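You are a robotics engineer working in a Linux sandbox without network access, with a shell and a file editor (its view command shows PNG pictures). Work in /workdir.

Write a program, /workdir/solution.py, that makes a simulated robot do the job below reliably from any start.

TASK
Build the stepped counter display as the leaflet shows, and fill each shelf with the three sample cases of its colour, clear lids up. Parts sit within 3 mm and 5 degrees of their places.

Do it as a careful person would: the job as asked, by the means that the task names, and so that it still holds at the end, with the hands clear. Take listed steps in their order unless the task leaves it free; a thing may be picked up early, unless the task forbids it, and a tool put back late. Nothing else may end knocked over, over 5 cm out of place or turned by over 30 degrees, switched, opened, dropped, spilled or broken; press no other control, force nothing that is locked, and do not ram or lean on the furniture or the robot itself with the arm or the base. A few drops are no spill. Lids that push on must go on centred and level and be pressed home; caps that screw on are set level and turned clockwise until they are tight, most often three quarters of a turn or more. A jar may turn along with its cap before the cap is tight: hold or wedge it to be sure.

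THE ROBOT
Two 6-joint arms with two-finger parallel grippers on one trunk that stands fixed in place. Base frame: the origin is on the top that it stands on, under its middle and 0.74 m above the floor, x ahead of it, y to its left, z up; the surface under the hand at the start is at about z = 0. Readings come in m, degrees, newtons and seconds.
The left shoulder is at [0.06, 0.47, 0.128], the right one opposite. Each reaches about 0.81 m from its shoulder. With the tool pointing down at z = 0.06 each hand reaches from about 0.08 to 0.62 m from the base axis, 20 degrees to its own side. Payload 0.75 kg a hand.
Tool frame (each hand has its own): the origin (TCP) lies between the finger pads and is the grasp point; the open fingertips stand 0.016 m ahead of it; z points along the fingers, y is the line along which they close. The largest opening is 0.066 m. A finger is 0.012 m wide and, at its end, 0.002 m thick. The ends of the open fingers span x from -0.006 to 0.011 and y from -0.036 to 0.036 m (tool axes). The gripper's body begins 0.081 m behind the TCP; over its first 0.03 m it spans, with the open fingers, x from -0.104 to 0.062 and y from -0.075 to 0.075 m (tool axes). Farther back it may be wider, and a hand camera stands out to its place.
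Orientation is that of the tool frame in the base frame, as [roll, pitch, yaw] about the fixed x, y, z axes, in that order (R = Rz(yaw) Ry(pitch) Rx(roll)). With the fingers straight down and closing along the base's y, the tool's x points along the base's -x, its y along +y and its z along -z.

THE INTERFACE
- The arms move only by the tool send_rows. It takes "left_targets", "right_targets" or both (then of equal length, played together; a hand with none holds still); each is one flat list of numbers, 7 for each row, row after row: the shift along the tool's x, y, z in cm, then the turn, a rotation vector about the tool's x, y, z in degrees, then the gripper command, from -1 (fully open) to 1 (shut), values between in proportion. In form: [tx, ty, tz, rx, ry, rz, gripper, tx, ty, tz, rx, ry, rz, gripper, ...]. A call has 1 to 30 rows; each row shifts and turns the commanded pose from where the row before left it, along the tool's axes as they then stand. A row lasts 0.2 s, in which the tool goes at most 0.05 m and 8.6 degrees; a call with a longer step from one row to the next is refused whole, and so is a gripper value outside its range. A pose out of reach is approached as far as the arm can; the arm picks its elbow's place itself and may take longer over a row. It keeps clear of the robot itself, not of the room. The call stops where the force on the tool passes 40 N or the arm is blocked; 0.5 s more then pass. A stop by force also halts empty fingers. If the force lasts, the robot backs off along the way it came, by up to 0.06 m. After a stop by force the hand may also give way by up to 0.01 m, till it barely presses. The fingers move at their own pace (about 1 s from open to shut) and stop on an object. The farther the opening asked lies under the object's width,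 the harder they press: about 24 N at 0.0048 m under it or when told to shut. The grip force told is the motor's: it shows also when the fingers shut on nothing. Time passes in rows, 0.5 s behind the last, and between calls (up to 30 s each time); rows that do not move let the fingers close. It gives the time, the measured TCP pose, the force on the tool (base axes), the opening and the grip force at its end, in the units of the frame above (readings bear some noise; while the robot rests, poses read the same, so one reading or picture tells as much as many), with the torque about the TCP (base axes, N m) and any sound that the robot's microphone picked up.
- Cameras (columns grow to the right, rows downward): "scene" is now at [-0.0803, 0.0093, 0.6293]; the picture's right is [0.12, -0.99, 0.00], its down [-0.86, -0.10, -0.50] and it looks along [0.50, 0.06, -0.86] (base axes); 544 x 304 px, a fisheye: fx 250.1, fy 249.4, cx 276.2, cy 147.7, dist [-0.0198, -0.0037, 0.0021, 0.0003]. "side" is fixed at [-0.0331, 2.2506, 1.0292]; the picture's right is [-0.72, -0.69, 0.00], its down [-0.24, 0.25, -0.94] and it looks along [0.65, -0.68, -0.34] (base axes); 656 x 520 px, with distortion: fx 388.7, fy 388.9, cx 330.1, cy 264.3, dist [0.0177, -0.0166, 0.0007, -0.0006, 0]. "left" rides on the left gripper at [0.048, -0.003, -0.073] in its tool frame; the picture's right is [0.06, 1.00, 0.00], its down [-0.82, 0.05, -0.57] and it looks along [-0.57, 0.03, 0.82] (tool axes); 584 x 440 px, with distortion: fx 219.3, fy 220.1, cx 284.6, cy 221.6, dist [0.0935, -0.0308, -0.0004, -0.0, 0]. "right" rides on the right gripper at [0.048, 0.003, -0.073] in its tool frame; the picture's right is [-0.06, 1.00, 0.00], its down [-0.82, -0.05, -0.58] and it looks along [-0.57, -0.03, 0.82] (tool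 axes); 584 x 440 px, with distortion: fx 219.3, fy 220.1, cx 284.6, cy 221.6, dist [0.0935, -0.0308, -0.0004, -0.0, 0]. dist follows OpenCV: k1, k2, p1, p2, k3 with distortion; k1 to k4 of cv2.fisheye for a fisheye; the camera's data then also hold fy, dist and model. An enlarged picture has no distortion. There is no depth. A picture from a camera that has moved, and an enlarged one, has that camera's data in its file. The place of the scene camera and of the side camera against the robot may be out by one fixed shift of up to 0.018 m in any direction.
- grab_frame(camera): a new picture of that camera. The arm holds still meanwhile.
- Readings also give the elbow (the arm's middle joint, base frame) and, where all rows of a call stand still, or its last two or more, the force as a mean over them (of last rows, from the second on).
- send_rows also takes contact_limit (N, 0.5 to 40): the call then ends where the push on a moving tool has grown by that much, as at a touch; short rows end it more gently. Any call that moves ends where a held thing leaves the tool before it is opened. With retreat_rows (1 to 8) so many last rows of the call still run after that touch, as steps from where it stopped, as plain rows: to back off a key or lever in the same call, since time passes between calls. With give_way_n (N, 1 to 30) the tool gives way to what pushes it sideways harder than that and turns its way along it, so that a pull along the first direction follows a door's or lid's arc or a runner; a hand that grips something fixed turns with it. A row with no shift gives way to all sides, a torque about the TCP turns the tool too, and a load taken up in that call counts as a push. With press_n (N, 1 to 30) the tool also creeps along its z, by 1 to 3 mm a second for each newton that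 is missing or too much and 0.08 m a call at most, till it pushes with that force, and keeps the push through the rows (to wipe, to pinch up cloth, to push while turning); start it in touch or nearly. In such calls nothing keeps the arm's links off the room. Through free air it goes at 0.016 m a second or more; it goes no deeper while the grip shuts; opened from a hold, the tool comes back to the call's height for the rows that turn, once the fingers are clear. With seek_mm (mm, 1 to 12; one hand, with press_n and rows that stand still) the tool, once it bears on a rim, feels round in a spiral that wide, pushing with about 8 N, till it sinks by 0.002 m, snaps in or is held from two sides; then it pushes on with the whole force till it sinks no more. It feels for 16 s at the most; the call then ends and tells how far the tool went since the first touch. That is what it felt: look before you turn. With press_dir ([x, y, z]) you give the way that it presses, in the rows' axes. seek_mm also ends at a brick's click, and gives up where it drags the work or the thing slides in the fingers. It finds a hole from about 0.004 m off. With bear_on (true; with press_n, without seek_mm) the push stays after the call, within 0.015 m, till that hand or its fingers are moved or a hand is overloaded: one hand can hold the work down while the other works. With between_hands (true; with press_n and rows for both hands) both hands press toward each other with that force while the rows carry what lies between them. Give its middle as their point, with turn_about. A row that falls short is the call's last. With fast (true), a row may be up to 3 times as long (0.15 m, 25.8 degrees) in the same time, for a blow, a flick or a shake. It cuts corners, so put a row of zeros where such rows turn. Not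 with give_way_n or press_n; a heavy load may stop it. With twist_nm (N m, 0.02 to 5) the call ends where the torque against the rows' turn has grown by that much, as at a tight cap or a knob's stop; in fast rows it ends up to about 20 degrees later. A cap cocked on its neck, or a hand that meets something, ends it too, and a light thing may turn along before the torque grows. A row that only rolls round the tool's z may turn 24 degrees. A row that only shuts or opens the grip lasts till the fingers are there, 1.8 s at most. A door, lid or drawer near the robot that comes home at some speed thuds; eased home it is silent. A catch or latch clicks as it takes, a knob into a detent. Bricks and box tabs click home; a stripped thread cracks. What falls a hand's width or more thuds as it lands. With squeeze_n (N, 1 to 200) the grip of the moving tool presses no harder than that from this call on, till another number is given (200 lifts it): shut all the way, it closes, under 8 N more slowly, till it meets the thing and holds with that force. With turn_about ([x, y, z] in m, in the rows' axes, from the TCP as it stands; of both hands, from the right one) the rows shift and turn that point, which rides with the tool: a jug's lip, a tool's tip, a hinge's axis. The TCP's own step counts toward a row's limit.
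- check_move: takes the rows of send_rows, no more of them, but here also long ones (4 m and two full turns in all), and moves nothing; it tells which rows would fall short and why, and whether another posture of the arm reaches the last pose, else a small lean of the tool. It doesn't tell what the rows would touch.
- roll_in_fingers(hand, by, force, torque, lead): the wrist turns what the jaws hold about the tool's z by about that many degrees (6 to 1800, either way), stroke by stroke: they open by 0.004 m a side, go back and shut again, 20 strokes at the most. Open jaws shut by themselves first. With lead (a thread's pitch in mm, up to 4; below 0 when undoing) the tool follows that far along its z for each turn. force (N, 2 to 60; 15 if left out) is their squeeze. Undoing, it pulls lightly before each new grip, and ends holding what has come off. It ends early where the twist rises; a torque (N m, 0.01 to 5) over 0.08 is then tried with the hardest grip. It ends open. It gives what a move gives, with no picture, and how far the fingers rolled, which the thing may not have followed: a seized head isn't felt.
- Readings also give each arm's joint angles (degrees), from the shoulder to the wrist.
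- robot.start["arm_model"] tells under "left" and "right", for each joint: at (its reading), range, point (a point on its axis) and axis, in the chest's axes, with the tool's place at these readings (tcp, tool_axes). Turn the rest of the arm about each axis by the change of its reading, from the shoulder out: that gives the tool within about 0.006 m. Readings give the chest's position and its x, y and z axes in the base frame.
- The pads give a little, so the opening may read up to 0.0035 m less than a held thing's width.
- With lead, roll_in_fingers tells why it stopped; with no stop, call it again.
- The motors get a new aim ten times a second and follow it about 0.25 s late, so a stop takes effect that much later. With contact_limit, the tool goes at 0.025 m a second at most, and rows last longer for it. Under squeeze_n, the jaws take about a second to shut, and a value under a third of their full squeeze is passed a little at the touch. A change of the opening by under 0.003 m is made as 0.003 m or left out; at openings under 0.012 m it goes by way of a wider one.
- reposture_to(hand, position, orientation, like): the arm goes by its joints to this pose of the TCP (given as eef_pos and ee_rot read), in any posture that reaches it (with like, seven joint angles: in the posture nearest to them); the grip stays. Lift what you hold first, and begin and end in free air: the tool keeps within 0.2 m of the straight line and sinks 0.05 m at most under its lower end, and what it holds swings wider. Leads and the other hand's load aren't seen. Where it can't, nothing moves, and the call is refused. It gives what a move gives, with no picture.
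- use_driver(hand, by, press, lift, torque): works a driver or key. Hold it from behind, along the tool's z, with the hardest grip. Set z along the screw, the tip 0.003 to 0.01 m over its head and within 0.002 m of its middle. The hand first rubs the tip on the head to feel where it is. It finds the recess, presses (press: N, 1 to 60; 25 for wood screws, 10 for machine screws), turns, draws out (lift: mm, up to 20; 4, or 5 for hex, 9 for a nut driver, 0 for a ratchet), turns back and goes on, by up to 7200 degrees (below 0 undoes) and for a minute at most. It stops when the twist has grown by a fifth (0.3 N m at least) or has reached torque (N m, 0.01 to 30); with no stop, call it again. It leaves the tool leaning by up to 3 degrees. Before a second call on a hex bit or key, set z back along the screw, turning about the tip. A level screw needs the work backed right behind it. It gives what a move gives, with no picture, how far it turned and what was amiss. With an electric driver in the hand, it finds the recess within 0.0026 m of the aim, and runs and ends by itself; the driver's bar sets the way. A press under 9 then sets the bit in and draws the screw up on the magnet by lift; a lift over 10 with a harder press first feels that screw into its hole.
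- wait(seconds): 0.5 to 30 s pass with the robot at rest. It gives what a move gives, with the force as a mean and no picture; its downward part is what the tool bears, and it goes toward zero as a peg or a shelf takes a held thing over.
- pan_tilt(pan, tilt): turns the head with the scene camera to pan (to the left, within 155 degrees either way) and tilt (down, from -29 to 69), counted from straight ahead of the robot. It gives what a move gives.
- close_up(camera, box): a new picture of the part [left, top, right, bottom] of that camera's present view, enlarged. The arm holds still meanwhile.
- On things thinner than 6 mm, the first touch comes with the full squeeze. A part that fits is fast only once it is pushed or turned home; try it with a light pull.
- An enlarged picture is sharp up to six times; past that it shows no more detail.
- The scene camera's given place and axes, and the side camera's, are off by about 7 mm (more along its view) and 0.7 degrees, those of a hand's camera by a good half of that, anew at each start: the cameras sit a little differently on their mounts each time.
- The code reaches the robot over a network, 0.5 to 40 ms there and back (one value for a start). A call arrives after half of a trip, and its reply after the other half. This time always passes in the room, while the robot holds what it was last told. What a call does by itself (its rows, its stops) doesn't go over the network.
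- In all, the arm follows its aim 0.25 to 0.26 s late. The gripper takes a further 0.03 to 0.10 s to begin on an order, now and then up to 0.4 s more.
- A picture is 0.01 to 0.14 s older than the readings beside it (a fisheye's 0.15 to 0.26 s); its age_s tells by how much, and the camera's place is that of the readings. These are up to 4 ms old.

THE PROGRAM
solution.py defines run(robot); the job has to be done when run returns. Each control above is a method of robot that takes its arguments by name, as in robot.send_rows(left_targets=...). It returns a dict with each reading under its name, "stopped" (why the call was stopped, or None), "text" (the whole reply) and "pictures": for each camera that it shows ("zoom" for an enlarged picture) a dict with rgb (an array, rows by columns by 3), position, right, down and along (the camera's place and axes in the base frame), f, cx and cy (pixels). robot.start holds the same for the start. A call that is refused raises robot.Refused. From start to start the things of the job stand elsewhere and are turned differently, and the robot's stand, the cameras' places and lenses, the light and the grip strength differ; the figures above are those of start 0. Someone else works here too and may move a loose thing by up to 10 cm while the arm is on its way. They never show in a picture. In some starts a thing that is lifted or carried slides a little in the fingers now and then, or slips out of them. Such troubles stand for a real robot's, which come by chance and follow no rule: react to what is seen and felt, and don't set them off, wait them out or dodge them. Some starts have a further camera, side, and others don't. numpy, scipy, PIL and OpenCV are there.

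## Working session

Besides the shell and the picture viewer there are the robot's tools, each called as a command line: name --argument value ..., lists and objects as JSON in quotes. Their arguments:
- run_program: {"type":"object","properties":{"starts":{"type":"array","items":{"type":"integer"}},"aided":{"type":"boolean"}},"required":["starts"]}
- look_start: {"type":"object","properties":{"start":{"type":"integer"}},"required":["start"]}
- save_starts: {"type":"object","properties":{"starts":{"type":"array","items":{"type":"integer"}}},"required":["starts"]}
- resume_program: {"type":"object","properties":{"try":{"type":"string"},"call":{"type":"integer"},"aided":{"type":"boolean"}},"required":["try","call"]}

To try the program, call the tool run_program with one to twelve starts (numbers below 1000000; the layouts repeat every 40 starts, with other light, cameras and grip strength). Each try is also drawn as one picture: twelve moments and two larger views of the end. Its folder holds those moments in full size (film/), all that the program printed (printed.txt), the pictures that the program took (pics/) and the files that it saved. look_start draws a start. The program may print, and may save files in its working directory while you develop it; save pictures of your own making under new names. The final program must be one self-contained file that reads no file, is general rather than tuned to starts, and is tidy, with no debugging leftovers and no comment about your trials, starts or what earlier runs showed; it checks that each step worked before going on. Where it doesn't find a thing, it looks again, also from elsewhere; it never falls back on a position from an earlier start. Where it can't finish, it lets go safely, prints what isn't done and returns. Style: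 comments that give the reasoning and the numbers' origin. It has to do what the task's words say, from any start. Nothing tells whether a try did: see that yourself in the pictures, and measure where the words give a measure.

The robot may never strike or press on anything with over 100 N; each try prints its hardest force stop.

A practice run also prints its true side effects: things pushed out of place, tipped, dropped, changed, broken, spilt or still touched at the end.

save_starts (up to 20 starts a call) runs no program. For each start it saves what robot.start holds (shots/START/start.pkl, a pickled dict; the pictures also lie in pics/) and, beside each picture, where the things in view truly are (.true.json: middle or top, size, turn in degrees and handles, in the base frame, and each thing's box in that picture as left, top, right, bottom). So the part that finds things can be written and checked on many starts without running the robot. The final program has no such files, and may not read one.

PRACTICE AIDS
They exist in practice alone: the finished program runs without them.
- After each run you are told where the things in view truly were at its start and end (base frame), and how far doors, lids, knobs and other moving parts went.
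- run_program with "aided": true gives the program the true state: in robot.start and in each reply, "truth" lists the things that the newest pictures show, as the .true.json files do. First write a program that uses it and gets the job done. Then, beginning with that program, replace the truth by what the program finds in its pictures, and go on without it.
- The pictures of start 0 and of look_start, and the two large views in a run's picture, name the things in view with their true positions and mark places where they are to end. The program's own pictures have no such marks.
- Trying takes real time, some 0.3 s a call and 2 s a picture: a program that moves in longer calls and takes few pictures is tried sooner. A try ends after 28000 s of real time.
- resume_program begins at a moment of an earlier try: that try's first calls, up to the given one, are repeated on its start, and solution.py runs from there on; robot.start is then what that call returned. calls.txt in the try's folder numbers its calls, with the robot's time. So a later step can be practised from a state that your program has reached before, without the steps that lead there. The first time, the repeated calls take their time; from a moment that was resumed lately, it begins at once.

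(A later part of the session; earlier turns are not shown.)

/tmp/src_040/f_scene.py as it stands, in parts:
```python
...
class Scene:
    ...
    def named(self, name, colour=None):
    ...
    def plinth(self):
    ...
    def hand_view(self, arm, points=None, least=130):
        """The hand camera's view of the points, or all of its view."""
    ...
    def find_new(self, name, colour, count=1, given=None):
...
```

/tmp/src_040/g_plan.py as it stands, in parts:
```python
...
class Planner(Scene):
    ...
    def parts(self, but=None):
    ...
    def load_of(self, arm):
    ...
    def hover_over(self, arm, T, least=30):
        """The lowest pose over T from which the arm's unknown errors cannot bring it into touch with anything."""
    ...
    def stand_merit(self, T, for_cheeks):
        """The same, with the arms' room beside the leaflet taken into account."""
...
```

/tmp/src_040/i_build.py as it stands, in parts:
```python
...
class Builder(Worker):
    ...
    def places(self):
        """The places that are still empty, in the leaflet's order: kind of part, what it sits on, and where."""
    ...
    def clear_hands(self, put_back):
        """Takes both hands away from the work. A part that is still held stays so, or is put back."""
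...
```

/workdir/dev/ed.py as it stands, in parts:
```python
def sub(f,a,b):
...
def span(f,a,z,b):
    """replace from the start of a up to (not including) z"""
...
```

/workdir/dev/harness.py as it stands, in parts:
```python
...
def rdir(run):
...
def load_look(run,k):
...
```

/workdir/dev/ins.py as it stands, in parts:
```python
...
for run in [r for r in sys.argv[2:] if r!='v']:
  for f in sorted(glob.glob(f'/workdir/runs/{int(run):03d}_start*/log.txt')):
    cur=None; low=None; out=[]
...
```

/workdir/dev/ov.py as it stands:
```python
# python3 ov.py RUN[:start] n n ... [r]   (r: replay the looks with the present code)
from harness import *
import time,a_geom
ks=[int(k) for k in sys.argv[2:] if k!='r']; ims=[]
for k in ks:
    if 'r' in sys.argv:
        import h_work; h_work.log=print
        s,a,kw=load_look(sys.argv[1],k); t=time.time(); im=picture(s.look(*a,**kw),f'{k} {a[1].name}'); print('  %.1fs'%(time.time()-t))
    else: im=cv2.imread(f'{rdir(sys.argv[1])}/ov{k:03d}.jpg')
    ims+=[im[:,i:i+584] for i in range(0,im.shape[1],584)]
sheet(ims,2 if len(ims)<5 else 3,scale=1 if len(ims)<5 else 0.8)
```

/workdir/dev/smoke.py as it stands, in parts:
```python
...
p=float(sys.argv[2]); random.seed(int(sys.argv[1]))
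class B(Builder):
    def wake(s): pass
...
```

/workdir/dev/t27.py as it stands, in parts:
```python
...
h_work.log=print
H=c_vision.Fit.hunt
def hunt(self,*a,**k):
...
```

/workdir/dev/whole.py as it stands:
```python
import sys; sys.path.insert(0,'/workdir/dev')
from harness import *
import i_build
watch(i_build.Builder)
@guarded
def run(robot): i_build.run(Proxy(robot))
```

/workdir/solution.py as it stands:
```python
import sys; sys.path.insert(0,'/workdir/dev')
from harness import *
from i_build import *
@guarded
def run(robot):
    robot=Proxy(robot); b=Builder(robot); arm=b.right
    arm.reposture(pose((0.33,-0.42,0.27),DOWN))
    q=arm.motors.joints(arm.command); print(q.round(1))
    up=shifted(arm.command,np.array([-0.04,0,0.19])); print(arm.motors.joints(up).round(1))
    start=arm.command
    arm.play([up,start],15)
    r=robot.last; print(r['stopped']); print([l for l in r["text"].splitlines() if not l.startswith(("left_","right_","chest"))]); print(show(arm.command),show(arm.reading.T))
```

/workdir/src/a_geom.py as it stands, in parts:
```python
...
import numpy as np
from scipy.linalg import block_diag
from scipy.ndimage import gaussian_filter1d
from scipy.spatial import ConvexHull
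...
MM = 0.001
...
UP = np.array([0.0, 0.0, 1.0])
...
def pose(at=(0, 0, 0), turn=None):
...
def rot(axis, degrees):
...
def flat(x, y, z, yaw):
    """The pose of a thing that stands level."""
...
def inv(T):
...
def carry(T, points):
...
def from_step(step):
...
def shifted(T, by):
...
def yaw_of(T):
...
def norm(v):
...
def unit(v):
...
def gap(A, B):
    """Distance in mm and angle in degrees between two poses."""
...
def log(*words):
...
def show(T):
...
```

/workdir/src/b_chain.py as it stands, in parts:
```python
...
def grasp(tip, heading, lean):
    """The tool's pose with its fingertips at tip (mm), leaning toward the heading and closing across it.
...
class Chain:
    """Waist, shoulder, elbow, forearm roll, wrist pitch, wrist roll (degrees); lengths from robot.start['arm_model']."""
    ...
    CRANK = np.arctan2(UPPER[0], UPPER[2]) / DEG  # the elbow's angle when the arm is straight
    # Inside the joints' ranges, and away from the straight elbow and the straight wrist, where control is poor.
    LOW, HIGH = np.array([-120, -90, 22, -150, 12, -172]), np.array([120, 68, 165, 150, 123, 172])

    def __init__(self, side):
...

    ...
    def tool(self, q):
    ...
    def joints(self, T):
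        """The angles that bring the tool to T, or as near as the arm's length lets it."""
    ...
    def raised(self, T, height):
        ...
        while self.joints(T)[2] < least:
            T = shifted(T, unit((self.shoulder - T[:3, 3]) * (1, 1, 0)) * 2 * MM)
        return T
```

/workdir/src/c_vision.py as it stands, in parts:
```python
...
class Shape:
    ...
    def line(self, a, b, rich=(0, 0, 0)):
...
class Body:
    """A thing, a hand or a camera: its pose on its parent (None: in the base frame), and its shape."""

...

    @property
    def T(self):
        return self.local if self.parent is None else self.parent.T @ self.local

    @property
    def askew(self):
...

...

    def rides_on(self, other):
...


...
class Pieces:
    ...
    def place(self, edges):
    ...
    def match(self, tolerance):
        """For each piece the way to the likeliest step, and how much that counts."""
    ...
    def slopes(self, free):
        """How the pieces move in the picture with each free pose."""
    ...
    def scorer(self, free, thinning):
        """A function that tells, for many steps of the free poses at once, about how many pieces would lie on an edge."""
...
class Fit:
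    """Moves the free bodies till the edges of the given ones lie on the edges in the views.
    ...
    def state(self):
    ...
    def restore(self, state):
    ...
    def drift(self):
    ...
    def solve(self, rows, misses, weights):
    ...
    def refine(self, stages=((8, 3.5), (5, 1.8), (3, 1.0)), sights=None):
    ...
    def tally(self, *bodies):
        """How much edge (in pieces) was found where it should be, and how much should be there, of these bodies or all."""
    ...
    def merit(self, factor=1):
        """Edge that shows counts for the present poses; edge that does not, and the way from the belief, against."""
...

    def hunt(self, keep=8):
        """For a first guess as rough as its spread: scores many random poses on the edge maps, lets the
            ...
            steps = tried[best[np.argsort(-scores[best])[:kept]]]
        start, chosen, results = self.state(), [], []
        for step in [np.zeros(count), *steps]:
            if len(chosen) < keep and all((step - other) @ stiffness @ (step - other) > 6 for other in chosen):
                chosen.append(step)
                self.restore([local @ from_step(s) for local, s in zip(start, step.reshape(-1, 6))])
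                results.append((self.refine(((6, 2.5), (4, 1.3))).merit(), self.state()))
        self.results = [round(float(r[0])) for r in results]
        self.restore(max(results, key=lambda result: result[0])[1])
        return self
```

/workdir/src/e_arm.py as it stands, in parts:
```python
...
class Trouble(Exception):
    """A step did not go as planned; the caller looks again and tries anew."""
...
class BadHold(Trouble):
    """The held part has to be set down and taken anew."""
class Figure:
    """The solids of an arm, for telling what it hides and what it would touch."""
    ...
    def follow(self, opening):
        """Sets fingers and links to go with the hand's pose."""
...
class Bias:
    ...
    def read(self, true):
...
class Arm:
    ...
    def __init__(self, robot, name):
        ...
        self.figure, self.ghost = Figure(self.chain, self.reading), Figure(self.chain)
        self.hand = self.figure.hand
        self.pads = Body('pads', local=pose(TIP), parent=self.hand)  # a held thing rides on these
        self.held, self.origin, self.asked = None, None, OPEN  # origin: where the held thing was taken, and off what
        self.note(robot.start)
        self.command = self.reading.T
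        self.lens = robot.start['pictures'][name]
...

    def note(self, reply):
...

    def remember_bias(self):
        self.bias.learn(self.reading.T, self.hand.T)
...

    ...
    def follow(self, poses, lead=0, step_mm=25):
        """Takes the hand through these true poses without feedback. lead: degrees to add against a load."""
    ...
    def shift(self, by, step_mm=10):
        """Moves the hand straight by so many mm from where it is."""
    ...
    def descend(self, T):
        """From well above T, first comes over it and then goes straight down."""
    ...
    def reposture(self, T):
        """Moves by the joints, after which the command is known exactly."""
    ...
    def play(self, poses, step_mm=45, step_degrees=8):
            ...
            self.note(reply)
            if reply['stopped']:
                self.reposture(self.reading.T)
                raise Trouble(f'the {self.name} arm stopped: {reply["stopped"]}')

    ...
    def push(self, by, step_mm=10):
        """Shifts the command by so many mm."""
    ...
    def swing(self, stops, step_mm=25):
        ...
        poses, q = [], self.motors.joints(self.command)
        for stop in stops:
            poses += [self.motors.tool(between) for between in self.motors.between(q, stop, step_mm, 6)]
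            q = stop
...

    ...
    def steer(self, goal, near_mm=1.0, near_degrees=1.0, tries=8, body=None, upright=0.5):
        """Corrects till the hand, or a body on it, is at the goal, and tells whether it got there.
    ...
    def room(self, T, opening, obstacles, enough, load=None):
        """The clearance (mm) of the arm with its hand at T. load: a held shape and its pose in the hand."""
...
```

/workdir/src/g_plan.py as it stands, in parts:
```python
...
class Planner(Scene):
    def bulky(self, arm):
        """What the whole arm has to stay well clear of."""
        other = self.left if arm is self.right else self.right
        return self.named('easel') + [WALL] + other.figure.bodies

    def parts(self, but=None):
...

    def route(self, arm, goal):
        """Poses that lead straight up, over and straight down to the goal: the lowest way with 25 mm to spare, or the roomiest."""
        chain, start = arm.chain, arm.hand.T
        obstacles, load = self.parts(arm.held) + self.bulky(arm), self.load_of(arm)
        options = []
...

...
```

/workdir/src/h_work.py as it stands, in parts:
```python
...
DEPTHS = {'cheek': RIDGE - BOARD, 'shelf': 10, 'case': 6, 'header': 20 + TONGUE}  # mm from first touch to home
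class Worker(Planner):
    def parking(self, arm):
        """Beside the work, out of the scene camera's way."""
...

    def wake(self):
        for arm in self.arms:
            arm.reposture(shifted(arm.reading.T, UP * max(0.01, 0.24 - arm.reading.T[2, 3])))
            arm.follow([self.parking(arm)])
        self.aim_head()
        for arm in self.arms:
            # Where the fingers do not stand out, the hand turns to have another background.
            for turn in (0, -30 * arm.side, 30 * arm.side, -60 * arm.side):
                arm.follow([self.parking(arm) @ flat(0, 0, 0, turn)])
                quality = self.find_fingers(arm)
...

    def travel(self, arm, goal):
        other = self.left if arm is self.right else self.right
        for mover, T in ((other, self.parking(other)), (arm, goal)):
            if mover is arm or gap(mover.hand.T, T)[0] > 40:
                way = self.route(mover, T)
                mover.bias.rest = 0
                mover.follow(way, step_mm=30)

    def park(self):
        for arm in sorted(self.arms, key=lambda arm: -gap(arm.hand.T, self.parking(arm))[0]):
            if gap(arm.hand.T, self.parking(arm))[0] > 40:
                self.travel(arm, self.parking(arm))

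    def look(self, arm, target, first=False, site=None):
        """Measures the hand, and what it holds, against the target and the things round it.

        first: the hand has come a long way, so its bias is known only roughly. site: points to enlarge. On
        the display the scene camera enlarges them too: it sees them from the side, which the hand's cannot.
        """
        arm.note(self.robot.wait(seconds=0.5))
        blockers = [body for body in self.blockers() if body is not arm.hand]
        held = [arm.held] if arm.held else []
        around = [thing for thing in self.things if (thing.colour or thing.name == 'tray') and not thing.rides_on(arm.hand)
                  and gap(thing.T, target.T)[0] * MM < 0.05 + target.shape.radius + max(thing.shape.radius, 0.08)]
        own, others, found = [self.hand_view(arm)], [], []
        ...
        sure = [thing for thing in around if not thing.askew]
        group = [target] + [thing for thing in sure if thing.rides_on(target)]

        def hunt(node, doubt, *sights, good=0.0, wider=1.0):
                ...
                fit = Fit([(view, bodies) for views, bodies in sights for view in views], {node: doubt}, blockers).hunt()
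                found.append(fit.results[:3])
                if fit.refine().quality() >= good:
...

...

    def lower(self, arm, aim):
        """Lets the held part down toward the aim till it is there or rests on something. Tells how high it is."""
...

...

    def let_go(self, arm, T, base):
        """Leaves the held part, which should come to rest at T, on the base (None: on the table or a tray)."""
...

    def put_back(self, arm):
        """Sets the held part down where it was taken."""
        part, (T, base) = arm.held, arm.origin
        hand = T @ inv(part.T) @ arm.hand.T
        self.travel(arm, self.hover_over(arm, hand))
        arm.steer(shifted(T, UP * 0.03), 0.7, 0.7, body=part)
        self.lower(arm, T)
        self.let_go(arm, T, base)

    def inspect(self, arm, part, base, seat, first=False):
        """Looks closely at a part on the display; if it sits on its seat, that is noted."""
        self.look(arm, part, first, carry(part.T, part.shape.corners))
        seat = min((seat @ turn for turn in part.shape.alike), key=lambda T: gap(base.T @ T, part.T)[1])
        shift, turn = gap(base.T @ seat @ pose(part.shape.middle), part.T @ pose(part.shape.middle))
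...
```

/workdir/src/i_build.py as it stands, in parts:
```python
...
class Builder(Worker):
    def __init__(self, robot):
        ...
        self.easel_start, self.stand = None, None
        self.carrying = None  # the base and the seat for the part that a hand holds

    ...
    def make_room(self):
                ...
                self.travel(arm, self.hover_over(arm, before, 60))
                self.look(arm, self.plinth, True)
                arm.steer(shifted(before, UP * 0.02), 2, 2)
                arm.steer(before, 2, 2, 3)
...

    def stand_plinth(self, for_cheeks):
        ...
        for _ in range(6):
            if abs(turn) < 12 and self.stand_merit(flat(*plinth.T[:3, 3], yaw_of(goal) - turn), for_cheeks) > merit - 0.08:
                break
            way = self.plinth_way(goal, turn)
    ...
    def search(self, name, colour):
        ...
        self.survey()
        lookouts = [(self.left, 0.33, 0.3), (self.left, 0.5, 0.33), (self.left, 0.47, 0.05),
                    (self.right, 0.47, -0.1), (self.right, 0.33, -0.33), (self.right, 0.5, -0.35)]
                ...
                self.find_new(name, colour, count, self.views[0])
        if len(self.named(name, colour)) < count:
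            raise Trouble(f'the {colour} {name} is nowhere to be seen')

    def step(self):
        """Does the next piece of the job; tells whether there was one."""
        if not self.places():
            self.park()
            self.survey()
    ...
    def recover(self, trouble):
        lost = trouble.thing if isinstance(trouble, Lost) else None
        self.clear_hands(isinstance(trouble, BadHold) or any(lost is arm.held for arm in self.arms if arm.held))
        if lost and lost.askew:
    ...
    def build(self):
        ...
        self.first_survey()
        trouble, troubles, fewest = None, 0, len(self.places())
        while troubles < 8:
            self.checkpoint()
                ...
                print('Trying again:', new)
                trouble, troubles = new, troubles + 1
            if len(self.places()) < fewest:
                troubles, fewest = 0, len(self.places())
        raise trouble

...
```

```bash
cd /workdir; rm -rf /tmp/src_041; cp -r src /tmp/src_041; cat dev/ed.py; cd dev; cat > /tmp/e1.py <<'E'
from ed import *
sub('b_chain',"""            T = shifted(T, unit((self.shoulder - T[:3, 3]) * (1, 1, 0)) * 2 * MM)
        return T""","""            T = shifted(T, unit((self.shoulder - T[:3, 3]) * (1, 1, 0)) * 2 * MM)
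        return self.tool(self.joints(T).clip(*self.RANGE))""")
sub('b_chain',"""    # Inside the joints' ranges, and""","""    RANGE = np.array([[-173, -102, 14, -173, -103, -173], [173, 69, 176, 173, 124, 173]])
    # Where work is planned: inside that range, and""")
sub('b_chain'," and away from the straight elbow and the straight wrist, where control is poor.",""" and away from the straight elbow and wrist, which steer poorly.""")
sub('c_vision',"""        start, chosen, results = self.state(), [], []
        for step in [np.zeros(count), *steps]:
            if len(chosen) < keep and all((step - other) @ stiffness @ (step - other) > 6 for other in chosen):
                chosen.append(step)
                self.restore([local @ from_step(s) for local, s in zip(start, step.reshape(-1, 6))])
                results.append((self.refine(((6, 2.5), (4, 1.3))).merit(), self.state()))
        self.results = [round(float(r[0])) for r in results]
        self.restore(max(results, key=lambda result: result[0])[1])
        return self""","""        chosen = []
        for step in [np.zeros(count), *steps]:
            if len(chosen) < keep and all((step - other) @ stiffness @ (step - other) > 6 for other in chosen):
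                chosen.append(step)
        return self.best_of(chosen).scan_along()

    def best_of(self, steps):
        \"\"\"Refines the poses after each of these steps, and keeps the best.\"\"\"
        start, results = self.state(), []
        for step in steps:
            self.restore([local @ from_step(s) for local, s in zip(start, step.reshape(-1, 6))])
            results.append((self.refine(((6, 2.5), (4, 1.3))).merit(), self.state()))
        self.results += [round(float(results[0][0])), round(float(max(r[0] for r in results)))]
        self.restore(max(results, key=lambda result: result[0])[1])
        return self

    def scan_along(self):
        \"\"\"Long parallel edges match anywhere along their length: tries that way for where the short ones match too.\"\"\"
        pieces = self.refine(((4, 1.3),)).pieces
        if not pieces:
            return self
        rows = np.concatenate([np.einsum('ni,nij->nj', p.normal, p.slopes(self.free)) * p.match(1.3)[1][:, None] for p in pieces])
        steps = np.linspace(-4, 4, 81)[:, None] * eigh(rows.T @ rows, self.weight)[1][:, 0]
        scores = sum(p.scorer(self.free, 1)(steps, 0) for p in pieces)
        peaks = np.flatnonzero(scores == maximum_filter1d(scores, 7))
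        return self.best_of([steps[40], *steps[peaks[np.argsort(-scores[peaks])[:3]]]])""")
sub('c_vision',"def hunt(self, keep=8):","def hunt(self, keep=7):")
sub('a_geom',"from scipy.linalg import block_diag\nfrom scipy.ndimage import gaussian_filter1d","from scipy.linalg import block_diag, eigh\nfrom scipy.ndimage import gaussian_filter1d, maximum_filter1d")
sub('e_arm',"""        self.hand = self.figure.hand
""","""        self.hand = self.figure.hand
        self.parking = pose((0.33, 0.5 if name == 'left' else -0.42, 0.27), DOWN)  # beside the work, short of the wall
        self.parked = Figure(self.chain, Body('parking', local=self.parking))
        self.parked.follow(OPEN)
""")
sub('e_arm',"""            if reply['stopped']:
                self.reposture(self.reading.T)
                raise Trouble(f'the {self.name} arm stopped: {reply["stopped"]}')""","""            # A row that falls short ends the call, too.
            why = reply['stopped'] or ('out of reach' in reply['text'] and 'a pose is out of reach')
            if why:
                self.reposture(self.reading.T)
                raise Trouble(f'the {self.name} arm stopped: {why}')""")
sub('e_arm',"""        for stop in stops:
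            poses +=""","""        for stop in np.clip(stops, *Chain.RANGE):
            poses +=""")
sub('e_arm',"""    def remember_bias(self):""","""    @property
    def at_work(self):
        return gap(self.hand.T, self.parking)[0] > 40

    def remember_bias(self):""")
sub('g_plan','''    def bulky(self, arm):
        """What the whole arm has to stay well clear of."""
        other = self.left if arm is self.right else self.right
        return self.named('easel') + [WALL] + other.figure.bodies
''','''    def other(self, arm):
        return self.left if arm is self.right else self.right

    def bulky(self, arm):
        """What the whole arm has to stay well clear of. While it works, the other arm is parked."""
        return self.named('easel') + [WALL] + self.other(arm).parked.bodies
''')
sub('g_plan',"obstacles, load = self.parts(arm.held) + self.bulky(arm), self.load_of(arm)","obstacles, load = self.parts(arm.held) + self.bulky(arm) + self.other(arm).figure.bodies, self.load_of(arm)")
sub('g_plan','''    def route(self''','''    def lookouts(self, arm, point):
        """Poses, the best first, from which the hand's camera has a point of the table in view above its fingers."""
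        options = []
        for heading, lean, back in product(range(0, 360, 30), (0, 15, 30), (0.15, 0.19)):
            T = grasp(np.array(point) / MM, heading, lean) @ pose((0, 0, -back))
            ease = self.ease(arm, T, arm.asked)
            if ease > 0.3 and arm.room(T, arm.asked, self.parts(), 35) >= 35:
                options.append((ease - 0.01 * lean - 2 * back - 0.003 * abs(arm.chain.joints(T)[5]), T))
        return [T for _, T in sorted(options, key=lambda option: -option[0])]

    def route(self''')
span('h_work',"    def parking(self, arm):","    def wake(self):","")
sub('h_work',"arm.follow([self.parking(arm)])","arm.follow([arm.parking])")
sub('h_work',"arm.follow([self.parking(arm) @ flat","arm.follow([arm.parking @ flat")
span('h_work',"    def travel(self, arm, goal):","    def look(self",'''    def travel(self, arm, goal):
        for mover, T in ((self.other(arm), self.other(arm).parking), (arm, goal)):
            if mover is arm or mover.at_work:
                way = self.route(mover, T)
                mover.bias.rest = 0
                mover.follow(way, step_mm=30)

    def park(self):
        for arm in self.arms:
            if arm.at_work:
                self.travel(arm, arm.parking)

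    def tray_at(self, point):
        """The nearest tray; it serves as a landmark, for which the plinth can stand in."""
        return min(self.named('tray') or [self.plinth], key=lambda tray: norm(tray.T[:3, 3] - point))

    def sight_in(self, arm, attempt):
        """A hand's first look is at the many parts on a tray, as its bias may be as much as 3 cm."""
        tray = self.tray_at(arm.parking[:3, 3])
        lookouts = self.lookouts(arm, tray.T[:3, 3]) or [arm.parking]
        self.travel(arm, lookouts[3 * attempt % len(lookouts)])
        self.look(arm, tray, True)

''')
sub('h_work',"group = [target] + [thing for thing in sure if thing.rides_on(target)]","group = [target] + [thing for thing in sure if thing.rides_on(target) or target.name == 'tray']")
sub('h_work',"found.append(fit.results[:3])","found.append(fit.results)")
span('h_work',"    def lower(self, arm, aim):","    def let_go(",'''    def lower(self, arm, aim, depth):
        """Lets the held part down toward the aim till it is there or rests on something, which it can from depth on."""
        part, stalled = arm.held, 0
        height = (part.T[2, 3] - aim[2, 3]) / MM
        track = []
        # The shoulder sticks and slips: the hand may stand still for 4 mm of command, after a rise for 18. On a
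        # part that rests, 7 mm push with 3 N.
        while stalled < 7 and height > 0.8:
            miss = (aim[:3, 3] - part.T[:3, 3]) * (1, 1, 0) / MM
            arm.push(0.7 * unit(miss) * max(norm(miss) - 0.3, 0) * (stalled < 4) - 2 * UP)
            sunk = height - (part.T[2, 3] - aim[2, 3]) / MM
            height -= sunk
            stalled = max(0, stalled + (1.8 if height < depth + 2 else 0.5) - sunk)
            track.append(show(inv(aim) @ part.T)[:3])
        log('  lower', *track[-7:])

    def insert(self, arm, base, seat):
        """Sets the held part on its seat, given in the frame of the base."""
        part, depth = arm.held, DEPTHS[arm.held.name]
        # A shelf's seat is 2 mm from the riser behind it, so it keeps off till it is lower than the riser's top.
        aside = 5 * (part.name == 'shelf')
        # A cheek is only 0.8 mm shorter than its groove. Its tall end dips in first, well inside, and is drawn
        # against the groove's end; that brings the other end over its place.
        tilt, inside, dip = (-3, 3.5, 4.5) if part.name == 'cheek' else (0, 0, 0)

        def aim(height=0, along=0, tilt=0):
            return shifted(base.T @ seat @ pose((along * MM, 0, 0), rot('y', tilt)), UP * height * MM)

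        def hand_for(T):
            return T @ inv(part.T) @ arm.hand.T

        def look(first=False):
            self.look(arm, base, first, np.r_[carry(aim(), part.shape.corners), carry(part.T, part.shape.corners)])
            log('  seen', show(inv(aim()) @ part.T))

        def entry(height):
            return shifted(aim(depth + dip + height, inside, tilt), base.T[:3, 0] * aside * MM * (height > 6))

        self.travel(arm, self.hover_over(arm, hand_for(entry(9 - depth - dip + 30) if False else shifted(entry(9), -UP * (depth + dip + 9) * MM))))
        look(True)
        for _ in range(10):
            if self.ease(arm, hand_for(aim()), GRIPS[part.name][0], []) < -0.3:
                raise BadHold(f'the {part.name} has turned too far in the fingers')
            arm.descend(hand_for(entry(9)))
            arm.steer(entry(9), 1.5, 0.5, 4, body=part)
            look()
            arm.steer(entry(6), 0.5, 0.6, 4, body=part, upright=0.15)
            if tilt:
                self.lower(arm, aim(6, inside, tilt), depth + dip - 6)
                arm.push(-aim()[:3, 0] * (inside + 3), 2)
                corner = aim() @ pose((-86 * MM, 0, 0))
                arm.line(corner @ pose(turn=rot('y', -tilt)) @ inv(corner) @ arm.command, 1.5)
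                log('  hooked', show(inv(aim()) @ part.T))
            self.lower(arm, aim(0, tilt / 3), depth)
            look()
            height = (carry(part.T, part.shape.corners) - carry(aim(), part.shape.corners))[:, 2] / MM
            if height.max() < min(depth - 3, 7):
                return
            arm.shift((0, 0, depth + dip + 12 - height.min()), 6)
        raise BadHold(f'the {part.name} does not go in')

''')
sub('h_work',"hand_for(entry(9 - depth - dip + 30) if False else shifted(entry(9), -UP * (depth + dip + 9) * MM))","hand_for(shifted(entry(9), -UP * (depth + 9) * MM))")
span('h_work',"    def put_back(self, arm):","    def inspect(",'''    def put_back(self, arm):
        """Sets the held part down where it was taken: by sight if that works, else by feel."""
        part, (T, base) = arm.held, arm.origin
        landmark = base or self.tray_at(T[:3, 3])
        try:
            self.insert(arm, landmark, inv(landmark.T) @ T)
        except (Lost, BadHold):
            self.travel(arm, self.hover_over(arm, T @ inv(part.T) @ arm.hand.T))
            arm.steer(shifted(T, UP * 0.03), 0.7, 0.7, body=part)
            self.lower(arm, T, 25)
        self.let_go(arm, T, base)

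''')
sub('i_build',"                self.look(arm, self.plinth, True)\n","")
sub('i_build',"""            if abs(turn) < 12 and self.stand_merit(flat(*plinth.T[:3, 3], yaw_of(goal) - turn), for_cheeks) > merit - 0.08:
                break""","""            now = flat(*plinth.T[:3, 3], yaw_of(goal) - turn)
            if abs(turn) < 12 and self.stand_merit(now, for_cheeks) > min(merit - 0.08, 0.45) or max(gap(now, goal)) < 3:
                break""")
span('i_build',"        lookouts = [(self.left","        if len(self.named(name, colour)) < count:\n            raise",'''        for x, y in product((0.4, 0.55, 0.27), (0, 0.3, -0.3)):
            arm = self.left if y >= 0 else self.right
            lookouts = self.lookouts(arm, (x, y, 0)) if len(self.named(name, colour)) < count else []
            if lookouts:
                self.travel(arm, lookouts[self.troubles % len(lookouts)])
                arm.note(self.robot.wait(seconds=0.5))
                self.views = [self.hand_view(arm)]
                self.find_new(name, colour, count, self.views[0])
''')
sub('i_build',"""        if not self.places():
            self.park()""","""        for arm in self.arms:
            if not arm.bias.looks:
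                self.sight_in(arm, self.troubles)
        if not self.places():
            self.park()""")
sub('i_build',"if gap(arm.hand.T, self.parking(arm))[0] > 40:","if arm.at_work:")
sub('i_build',"self.clear_hands(isinstance(trouble, BadHold) or any(lost is arm.held for arm in self.arms if arm.held))","self.clear_hands(isinstance(trouble, BadHold) or self.troubles > 3)")
sub('i_build',"""        self.carrying = None  #""","""        self.troubles = 0  # since a part was last fitted
        self.carrying = None  #""")
sub('i_build',"""        trouble, troubles, fewest = None, 0, len(self.places())
        while troubles < 8:""","""        trouble, fewest = None, len(self.places())
        while self.troubles < 10:""")
sub('i_build',"trouble, troubles = new, troubles + 1","trouble, self.troubles = new, self.troubles + 1")
sub('i_build',"troubles, fewest = 0, len(self.places())\n        raise","self.troubles, fewest = 0, len(self.places())\n        raise")
E
PYTHONPATH=. python3 /tmp/e1.py; grep -n "parking(" ../src/*.py; python3 t27.py | head -3; cat smoke.py
```

```text
def sub(f,a,b):
    f='/workdir/src/'+f+'.py'; s=open(f).read(); assert s.count(a)==1,(f,a,s.count(a)); open(f,'w').write(s.replace(a,b))
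def span(f,a,z,b):
    """replace from the start of a up to (not including) z"""
    f='/workdir/src/'+f+'.py'; s=open(f).read(); assert s.count(a)==1,(f,a,s.count(a)); i=s.index(a); j=s.index(z,i+1) if z else len(s); open(f,'w').write(s[:i]+b+s[j:])
   hunt [26, 105, 104, 106] [13.1  5.1  0.7 -0.5 -1.3 -1.2]
look right plinth q0.76 all0.76 [[26, 105, 104, 106]]  by [14.8, 5.5, 1.1, -0.4, -1.5, -1.3] 
0.6544065475463867
# runs the whole job without vision on an ideal robot; python3 smoke.py start [trouble probability]
from world import *
import a_geom,e_arm,f_scene,g_plan,h_work,i_build,random,time
from i_build import *
V='v' in sys.argv
for m in (e_arm,f_scene,g_plan,h_work,i_build): m.log=lambda *a:print(*a) if V and a[0] in('FILL','stand','TROUBLE','easel','stroke') else None
p=float(sys.argv[2]); random.seed(int(sys.argv[1]))
class B(Builder):
    def wake(s): pass
    def first_survey(s): pass
    def survey(s): pass
    def refind(s,t,r): return True
    def look(s,arm,target,first=False,site=None):
        arm.note(s.robot.wait()); arm.remember_bias()
        if random.random()<p: raise random.choice([Trouble('x'),BadHold('y'),Lost(arm.held or s.plinth)])
Arm.feels=lambda s,w:True
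s=world(int(sys.argv[1]),B); t=time.time()
i_build.Builder=lambda r:s
for c in s.named('holder'): c.put(c.T,s.named('tray')[0])
i_build.run(s.robot); print(round(time.time()-t),'s')
```

```bash
cd /workdir/dev; cat > t29.py <<'E'
from harness import *
import h_work,time
h_work.log=print
def scan(self):
    pieces = self.refine(((4, 1.3),)).pieces
    rows = np.concatenate([np.einsum('ni,nij->nj', p.normal, p.slopes(self.free)) * p.match(1.3)[1][:, None] for p in pieces])
    w,v=eigh(rows.T @ rows, self.weight); print(w.round(1)); print((v.T/[MM,MM,MM,DEG,DEG,DEG]).round(1))
    steps = np.linspace(-4, 4, 81)[:, None] * v[:, 0]
    scores = sum(p.scorer(self.free, 1)(steps, 0) for p in pieces); print(scores.round())
    return self
c_vision.Fit.scan_along=scan
s,a,kw=load_look('41:8',3); s.look(*a,**kw)
E
python3 t29.py
```

```text
[   11.8    29.9   643.   1860.6  6516.4 78681.1]
[[ 3.8  2.4  3.6  1.2 -0.2 -0.1]
 [ 8.1 -0.7 -2.8 -0.6 -1.4 -0.6]
 [-6.1 -1.9  0.1 -0.1 -2.1  2.2]
 [13.4  0.3 -2.2  0.1  1.4  2.6]
 [ 7.7 -7.   9.1 -0.7  0.8  0.5]
 [-5.2 11.9  5.2 -2.  -0.5 -0.2]]
[211. 212. 212. 211. 212. 212. 215. 215. 217. 217. 218. 218. 218. 219. 217. 217. 220. 220. 220. 219. 219. 218. 218. 219. 220. 220. 219. 220. 221. 221. 222.
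 221. 222. 221. 222. 221. 222. 220. 219. 218. 218. 216. 215. 214. 213. 212. 212. 212. 211. 210. 211. 211. 210. 210. 211. 210. 209. 209. 208. 207. 205. 205.
 204. 202. 201. 201. 199. 198. 198. 197. 196. 194. 194. 195. 194. 195. 194. 194. 193. 193. 193.]
look right plinth q0.76 all0.77 [[26, 105]]  by [14.8, 5.5, 1.0, -0.4, -1.5, -1.3] 
```

```bash
cd /workdir/dev; cat > /tmp/e2.py <<'E'
from ed import *
span('c_vision',"        rows = np.concatenate([np.einsum('ni,nij->nj', p.normal, p.slopes(self.free)) * p.match(1.3)","        scores = sum(p.scorer(self.free, 1)","""        runs = np.concatenate([unit(p.half) @ p.body.T[:3, :3].T * p.match(1.3)[1][:, None] for p in pieces])
        along = np.r_[np.linalg.eigh(runs.T @ runs)[1][:, -1] @ self.free[0].T[:3, :3], 0, 0, 0]
        steps = np.linspace(-4, 4, 81)[:, None] * along * np.sqrt(along @ np.linalg.solve(self.weight, along))
""")
sub('a_geom',"block_diag, eigh","block_diag")
E
PYTHONPATH=. python3 /tmp/e2.py; python3 t27.py | head -3
cat > rel.py <<'E'
# rel.py RUN:start ... : replays all saved looks; prints those whose result changes
from harness import *
import h_work,time,re
from e_arm import *
for run in sys.argv[1:]:
    L=open(rdir(run)+'/log.txt').read().split('   ov ')[1:]; t=time.time(); n=0
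    for l in L:
        k=int(l.split()[0]); old=l.split('\n')[1]
        if not old.startswith('look'): continue
        out=[]; h_work.log=lambda *a:out.append(' '.join(map(str,a)))
        s,a,kw=load_look(run,k); n+=1
        try: s.look(*a,**kw)
        except Lost: pass
        new=out[-1]; by=lambda x:np.array(eval(re.findall(r'by (\[[^\]]*\])',x)[0]))
        if np.abs(by(old)-by(new))[:3].max()>1.5: print(run,k,re.sub(r'\[\[.*\]\]','',old).replace(', ',' '),'\n    ->',re.sub(r'\[\[.*\]\]','',new).replace(', ',' ')[9:])
    print(run,n,'looks',round(time.time()-t),'s')
E
(timeout 500 python3 rel.py 41:9 > /tmp/r1.txt &  timeout 500 python3 rel.py 41:7 > /tmp/r2.txt; wait); cat /tmp/r1.txt /tmp/r2.txt | cut -c1-170
```

```text
   hunt [26, 105, 104, 105] [12.6  4.9  0.4 -0.6 -1.3 -1.2]
look right plinth q0.76 all0.76 [[26, 105, 104, 105]]  by [14.8, 5.5, 1.0, -0.4, -1.5, -1.3] 
0.6343450546264648
41:9 18 look right plinth q0.43 all0.45   by [2.4 -0.9 -8.2 1.4 2.0 -0.4]  
    -> t plinth q0.50 all0.50   by [0.2 -1.2 -12.7 2.8 2.9 -1.2] 
41:9 118 looks 264 s
41:7 116 looks 233 s
```

```bash
cd /workdir/dev; cat > t29.py <<'E'
from harness import *
import h_work,time
h_work.log=print
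S=c_vision.Fit.scan_along
def scan(self):
    pieces = self.refine(((4, 1.3),)).pieces
    runs = np.concatenate([unit(p.half) @ p.body.T[:3, :3].T * p.match(1.3)[1][:, None] for p in pieces])
    along = np.r_[np.linalg.eigh(runs.T @ runs)[1][:, -1] @ self.free[0].T[:3, :3], 0, 0, 0]
    steps = np.linspace(-4, 4, 81)[:, None] * along * np.sqrt(along @ np.linalg.solve(self.weight, along))
    print(steps[-1]/MM)
    scores = sum(p.scorer(self.free, 1)(steps, 0) for p in pieces); print(scores.round())
    st=self.state()
    for k in range(0,81,4):
        self.restore([st[0]@from_step(steps[k])]); self.refine(((6, 2.5), (4, 1.3))); d=self.drift(); print(k,round(self.merit()),np.round(self.tally()),(d/[MM,MM,MM,DEG,DEG,DEG]).round(1),round(d@self.weight@d/2,1))
    return self
c_vision.Fit.scan_along=scan
s,a,kw=load_look('41:8',3); s.look(*a,**kw)
E
python3 t29.py; python3 ov.py 41:9 18 r
```

```text
[-78.21  -0.09   1.96   0.     0.     0.  ]
[ 92.  97. 101. 104. 109. 112. 114. 116. 121. 124. 127. 130. 134. 137. 142. 143. 145. 150. 153. 154. 159. 162. 165. 167. 170. 172. 176. 180. 184. 186. 188.
 192. 197. 198. 198. 201. 206. 209. 211. 212. 218. 220. 220. 216. 214. 210. 205. 203. 197. 197. 194. 188. 186. 183. 177. 176. 174. 170. 167. 163. 156. 151.
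 147. 139. 139. 133. 130. 124. 120. 117. 113. 111. 103. 103.  96.  95.  89.  87.  83.  80.  78.]
0 22 [ 75. 185.] [85.7  7.   1.9  0.2  1.3 -0.7] 15.7
4 35 [ 87. 188.] [80.   5.8  0.6 -0.4  0.2 -0.5] 14.1
8 42 [ 93. 194.] [73.6  6.3  1.6 -0.1 -0.4 -0.9] 12.9
12 47 [ 94. 185.] [65.8  4.8 -0.5 -0.8 -0.6 -0.7] 10.1
16 58 [103. 189.] [56.8  4.3 -1.1 -1.1 -0.6 -0.8] 7.7
20 69 [117. 206.] [52.2  5.   0.1 -0.7 -1.2 -1.2] 7.3
24 81 [121. 178.] [42.6  5.2  0.5 -0.6 -1.2 -1.1] 5.1
28 83 [123. 181.] [34.6  4.7 -0.1 -0.8 -1.1 -1.1] 3.5
32 92 [134. 200.] [27.3  4.7  0.  -0.8 -1.1 -1.1] 2.4
36 99 [135. 172.] [21.4  5.3  0.8 -0.5 -1.4 -1.3] 1.9
40 104 [142. 182.] [14.   5.3  0.8 -0.5 -1.3 -1.3] 1.1
44 102 [140. 183.] [ 5.3  5.5  1.3 -0.3 -1.4 -1.2] 0.6
48 111 [145. 170.] [-2.1  5.1  0.6 -0.6 -1.4 -1.2] 0.3
52 108 [145. 184.] [-5.1  5.4  1.1 -0.4 -1.5 -1.3] 0.2
56 116 [150. 171.] [-18.1   4.6   0.   -0.8  -1.4  -1.2] 0.5
60 111 [148. 181.] [-18.6   4.7   0.2  -0.7  -1.4  -1.3] 0.5
64 103 [140. 178.] [-31.3   5.3   1.1  -0.4  -1.5  -1.3] 1.4
68 91 [128. 173.] [-40.3   5.4   1.4  -0.3  -1.6  -1.3] 2.4
72 85 [122. 172.] [-48.    5.7   1.9  -0.1  -1.7  -1.4] 3.5
76 85 [124. 170.] [-53.1   5.7   1.7  -0.2  -1.5  -1.4] 4.4
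80 73 [111. 160.] [-61.5   5.3   1.2  -0.4  -1.6  -1.4] 6.1
look right plinth q0.77 all0.71 [[26, 105]]  by [-54.1, 5.5, 1.6, -0.2, -1.4, -1.3] 
look right plinth q0.50 all0.50 [[34, 34, 35, 35], [35, 35, 37, 37], [37, 46, 38, 42]]  by [0.2, -1.2, -12.7, 2.8, 2.9, -1.2] 
  1.6s
```

View /workdir/dev/v/t.png

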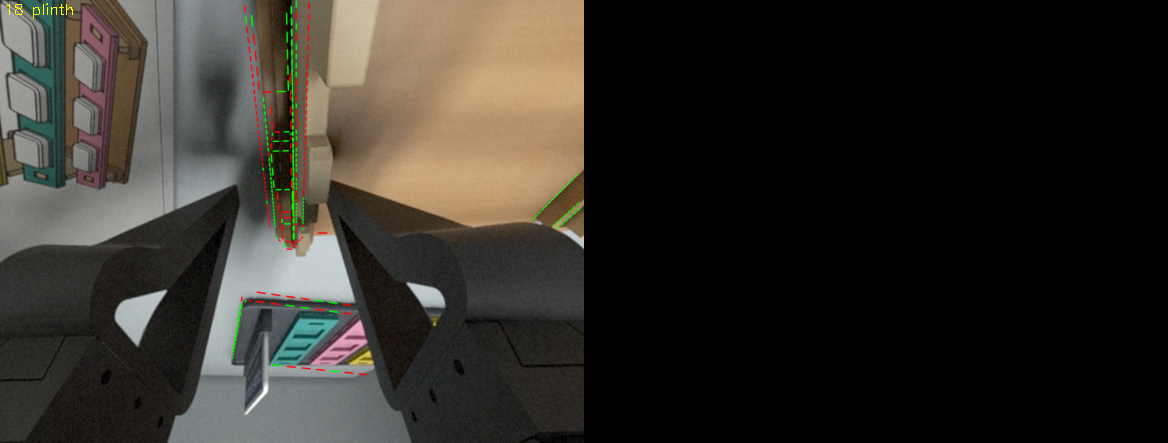

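```bash
cd /workdir/dev; cat > /tmp/e3.py <<'E'
from ed import *
span('c_vision',"        chosen = []\n",None,'''        start, chosen, results = self.state(), [], []
        for step in [np.zeros(count), *steps]:
            if len(chosen) < keep and all((step - other) @ stiffness @ (step - other) > 6 for other in chosen):
                chosen.append(step)
                self.restore([local @ from_step(s) for local, s in zip(start, step.reshape(-1, 6))])
                results.append((self.refine(((6, 2.5), (4, 1.3))).merit(), self.state()))
        self.results = [round(float(results[0][0])), round(float(max(r[0] for r in results)))]
        self.restore(max(results, key=lambda result: result[0])[1])
        return self
''')
sub('c_vision',"def hunt(self, keep=7):","def hunt(self, keep=8):")
sub('a_geom',", maximum_filter1d","")
E
PYTHONPATH=. python3 /tmp/e3.py; cd ..; for s in 10 5 2 7 9; do dev/tr 41:$s 3000 1 >/dev/null; grep -A30 "^stand" runs/041_start$s/log.txt | grep -v "steer\|drag\| ov " | grep -B1 -A3 "^stroke" | grep "^look\|^refind" | tail -9| sed 's/\[\[.*\]\]//; s/, / /g' | cut -c1-100; echo; done; cd dev;  python3 ov.py 41:9 17 18
```

```text
look left plinth q0.78 all0.81   by [-14.8 6.1 4.4 -0.4 -0.1 -0.5] 
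look left plinth q0.85 all0.82   by [-0.1 0.3 0.3 0.1 0.2 -0.1] 
look right plinth q0.76 all0.75   by [-6.4 -15.8 -10.1 2.3 -5.8 -1.6] 
look right plinth q0.78 all0.78   by [-0.3 -0.2 1.0 -0.0 -0.1 -0.0] 
look left plinth q0.75 all0.76   by [0.8 0.9 -0.2 -0.5 0.0 0.0] 

look left plinth q0.81 all0.85   by [-5.4 -10.4 5.2 2.1 3.3 -2.9] 
look left plinth q0.79 all0.79   by [0.2 -0.9 -0.1 0.0 -0.1 -0.1] 
look right plinth q0.75 all0.75   by [13.5 4.1 -9.9 -1.7 -1.6 -0.5] 
look right plinth q0.71 all0.71   by [-0.9 0.1 0.7 0.1 -0.1 -0.0] 
look left plinth q0.80 all0.78   by [-0.6 -0.2 0.0 0.1 -0.1 0.2] 
look left plinth q0.79 all0.78   by [0.1 -0.2 0.1 -0.1 -0.1 -0.0] 

look right plinth q0.75 all0.75   by [-5.5 0.5 3.1 2.6 -0.1 -1.7] 
look right plinth q0.79 all0.78   by [1.3 0.4 1.4 0.2 -0.5 -0.0] 
look right plinth q0.71 all0.70   by [0.6 1.7 -0.6 0.6 0.1 0.1] 
look right plinth q0.64 all0.64   by [0.6 0.8 -0.2 -0.1 0.4 -0.1] 

look right plinth q0.72 all0.73   by [-1.6 12.6 -0.2 -2.3 -0.5 -1.0] 
look right plinth q0.77 all0.75   by [-1.0 -0.1 0.9 0.2 0.1 -0.1] 
look right plinth q0.78 all0.77   by [-0.8 0.3 0.6 0.3 -0.1 0.1] 
look right plinth q0.73 all0.73   by [0.3 -0.0 0.3 -0.0 0.1 0.0] 
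look left plinth q0.71 all0.70   by [-1.2 0.4 -0.7 0.5 -0.1 -0.2] 
look left plinth q0.63 all0.62   by [1.1 0.4 1.0 -0.1 -0.6 0.0] 

look right plinth q0.75 all0.77   by [3.1 -1.3 1.1 -0.7 -1.4 -6.2] 
look right plinth q0.75 all0.76   by [1.1 0.6 0.6 0.2 -0.0 0.4] 
look right plinth q0.60 all0.59   by [2.2 -1.9 0.4 2.0 -1.3 0.7] 
look right plinth q0.43 all0.45   by [2.4 -0.9 -8.2 1.4 2.0 -0.4] 
look right plinth q0.71 all0.72   by [7.9 6.6 1.1 0.1 -0.6 -0.2] 
look right plinth q0.68 all0.69   by [0.2 -0.3 0.2 0.1 0.0 0.1] 
```

View /workdir/dev/v/t.png

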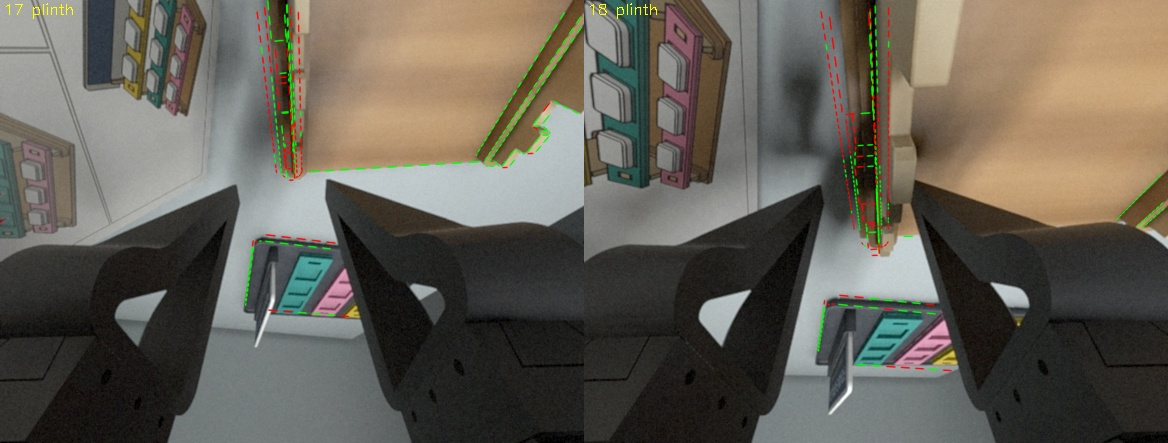

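```bash
cd /workdir/dev; cat > /tmp/e4.py <<'E'
from ed import *
sub('h_work',"""        around = [thing for thing in self.things if (thing.colour or thing.name == 'tray') and not thing.rides_on(arm.hand)
                  and gap(thing.T, target.T)[0] * MM < 0.05 + target.shape.radius + max(thing.shape.radius, 0.08)]""","""        reach = target.shape.radius + (0.15 if first else 0.05)
        around = [thing for thing in self.things if (thing.colour or thing.name == 'tray') and not thing.rides_on(arm.hand)
                  and gap(thing.T, target.T)[0] * MM < reach + max(thing.shape.radius, 0.08)]""")
E
PYTHONPATH=. python3 /tmp/e4.py; python3 ov.py 41:9 17 r; cat world.py; sed -i "s/def look(s,arm,target,first=False,site=None)/def look(s,arm,target,first=False,site=None,**k)/" smoke.py; timeout 500 python3 smoke.py 6 0.03 v 2>&1 | tail -32 | cut -c1-150
```

```text
look right plinth q0.57 all0.61 [[53, 92]]  by [-0.1, -2.0, 1.1, 2.0, -0.5, 0.6] 
  0.6s
from fake import *
from g_plan import *
EA=pickle.load(open('/workdir/dev/easel.pkl','rb'))
def world(n,cls=Planner):
    s=cls(Fake(n)); tr=truth(n); add=lambda name,T,col=None,shape=None:(s.things.append(Body(name,shape or s.shapes[name],T,colour=col)),s.things[-1])[1]
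    at=lambda x:flat(*x['centre'][:2],x['foot_top_z'][0],x['yaw']-90)
    for arm,y in ((s.right,-0.42),(s.left,0.5)): arm.reposture(pose((0.33,y,0.27),DOWN))
    add('plinth',at(tr['display plinth'][0]),'wood'); add('easel',EA[n])
    ch=sorted([add('cheek',at(x),'wood') for x in tr['stepped cheek']],key=lambda b:b.T[1,3])
    sh=[add('shelf',at(x),c) for x,c in zip(sorted(tr['display shelf'],key=lambda x:x['centre'][0]),('teal','pink','yellow'))]
    hd=add('header',at(tr['header sign'][0]),'blue')
    for i,x in enumerate(tr['sample case']): add('case',at(x),list(STEPS)[i%3])
    add('tray',ch[0].T@pose((0,0.12,-0.004)),None,tray_shape(150)); add('tray',flat(*((sh[0].T[:2,3]*0.27+sh[1].T[:2,3]*0.73)),0,yaw_of(sh[1].T)),None,tray_shape(120))
    for b in ch+[hd]: add('holder',b.T,None,holder_shape(*HOLDERS[b.name]))
    return s
def spot(s):
    # mid-gap, as near as the easel allows
    trays=s.named('tray'); e=s.named('easel')[0]; best=None
    for x in np.arange(0.44,0.56,0.01):
        def d(t,y): p=np.abs(carry(inv(t.T),[x,y,0]))[:2]-t.shape.corners.max(0)[:2]; return norm(np.maximum(p,0))
        y=max(np.arange(-0.12,0.1,0.002),key=lambda y:min(d(t,y) for t in trays))
        if carry(inv(e.T),[x,y,0])[0]>0.150: return x,y,min(d(t,y) for t in trays)
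FILL cheek wood [0.0, -88.0, 9.0] left 0.87 [539.0, 135.0, 4.0, 0.0, 0.0, -1.0] [-37.8, 0.0, 64.5, 0.0, 172.0, 0.0]
TROUBLE the plinth is not where it was
Trying again: the plinth is not where it was
FILL cheek wood [0.0, -88.0, 9.0] left 0.87 [539.0, 135.0, 4.0, 0.0, 0.0, -1.0] [-37.8, 0.0, 64.5, 0.0, 172.0, 0.0]
TROUBLE y
Trying again: y
FILL cheek wood [0.0, -88.0, 9.0] left 0.87 [539.0, 135.0, 4.0, 0.0, 0.0, -1.0] [-37.8, 0.0, 64.5, 0.0, 172.0, 0.0]
FILL cheek wood [0.0, 88.0, 9.0] left 0.91 [540.0, 183.0, 4.0, 0.0, 0.0, -1.0] [-40.1, 0.0, 64.6, 0.0, 164.0, 0.0]
easel [-35.0, -0.0, 0.0, 0.0, 0.0, 0.0]
stand 0.5 [420.0, -30.0, 0.0, 0.0, 0.0, 110.0] 179.99597763689746
stroke right [36.1, -88.0, 30.1, 0.0, 168.0, -0.0] 13 18
stroke right [4.5, 88.0, 29.5, 0.0, 180.0, 0.0] 5 5
FILL shelf pink [60.0, 0.0, 33.0] right 0.57 [576.0, -333.0, 4.0, 0.0, 0.0, 3.0] [0.0, -26.9, 19.8, -124.7, 124.7, 5.4]
FILL shelf teal [8.0, 0.0, 55.0] right 0.56 [502.0, -338.0, 4.0, 0.0, 0.0, 3.0] [0.0, 3.1, 19.8, -124.7, 124.7, 5.4]
FILL shelf yellow [-44.0, 0.0, 77.0] right 0.25 [650.0, -329.0, 4.0, 0.0, 0.0, 3.0] [-0.0, -17.7, 19.9, -113.4, 113.4, 25.1]
TROUBLE y
Trying again: y
FILL shelf yellow [-44.0, 0.0, 77.0] right 0.25 [650.0, -329.0, 4.0, 0.0, 0.0, 3.0] [-0.0, -17.7, 19.9, -113.4, 113.4, 25.1]
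FILL case pink [0.0, 54.0, 4.0] left 0.88 [542.0, 293.0, 4.0, 0.0, 0.0, -8.0] [-0.0, -3.1, 27.3, 124.7, 124.7, -5.4]
FILL case pink [0.0, -54.0, 4.0] left 0.88 [604.0, 295.0, 4.0, 0.0, 0.0, 17.0] [-4.5, 0.0, 27.0, -180.0, 0.0, 0.0]
FILL case pink [0.0, 0.0, 4.0] left 0.93 [618.0, 352.0, 4.0, 0.0, 0.0, 2.0] [0.0, 4.5, 27.0, -127.3, 127.3, 0.0]
FILL case teal [0.0, 54.0, 4.0] left 0.64 [616.0, 232.0, 4.0, 0.0, 0.0, -8.0] [-1.2, 0.0, 27.6, 0.0, 160.0, -0.0]
FILL case teal [0.0, -54.0, 4.0] left 0.73 [466.0, 235.0, 4.0, 0.0, 0.0, 2.0] [-0.2, 0.0, 27.6, -178.5, 0.0, 23.5]
FILL case teal [0.0, 0.0, 4.0] left 0.73 [522.0, 371.0, 4.0, 0.0, 0.0, -76.0] [-0.2, 0.0, 27.6, -178.5, 0.0, 23.5]
FILL case yellow [0.0, 54.0, 4.0] left 0.48 [457.0, 349.0, 4.0, 0.0, 0.0, 6.0] [0.0, 4.1, 27.1, 110.4, 110.4, -29.6]
TROUBLE the case is not where it was
Trying again: the case is not where it was
FILL case yellow [0.0, -54.0, 4.0] left 0.56 [362.0, 289.0, 0.0, 0.0, 0.0, 112.0] [2.7, -0.0, 27.4, -175.7, 0.0, 39.0]
FILL case yellow [0.0, 0.0, 4.0] left 0.56 [525.0, 225.0, 4.0, 0.0, 0.0, 143.0] [2.7, -0.0, 27.4, -175.7, 0.0, 39.0]
FILL header blue [-77.0, 0.0, 81.0] right 1.0 [441.0, -341.0, 4.0, 0.0, 0.0, 3.0] [0.0, 4.5, 68.0, -127.3, 127.3, 0.0]
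The display is built and filled.
10 s
```

```bash
cd /workdir; cp dev/whole.py solution.py; df -h /workdir | tail -1; du -sh runs
```

```text
/dev/vda        252G  6.5G   75G   8% /
4.9G	runs
```

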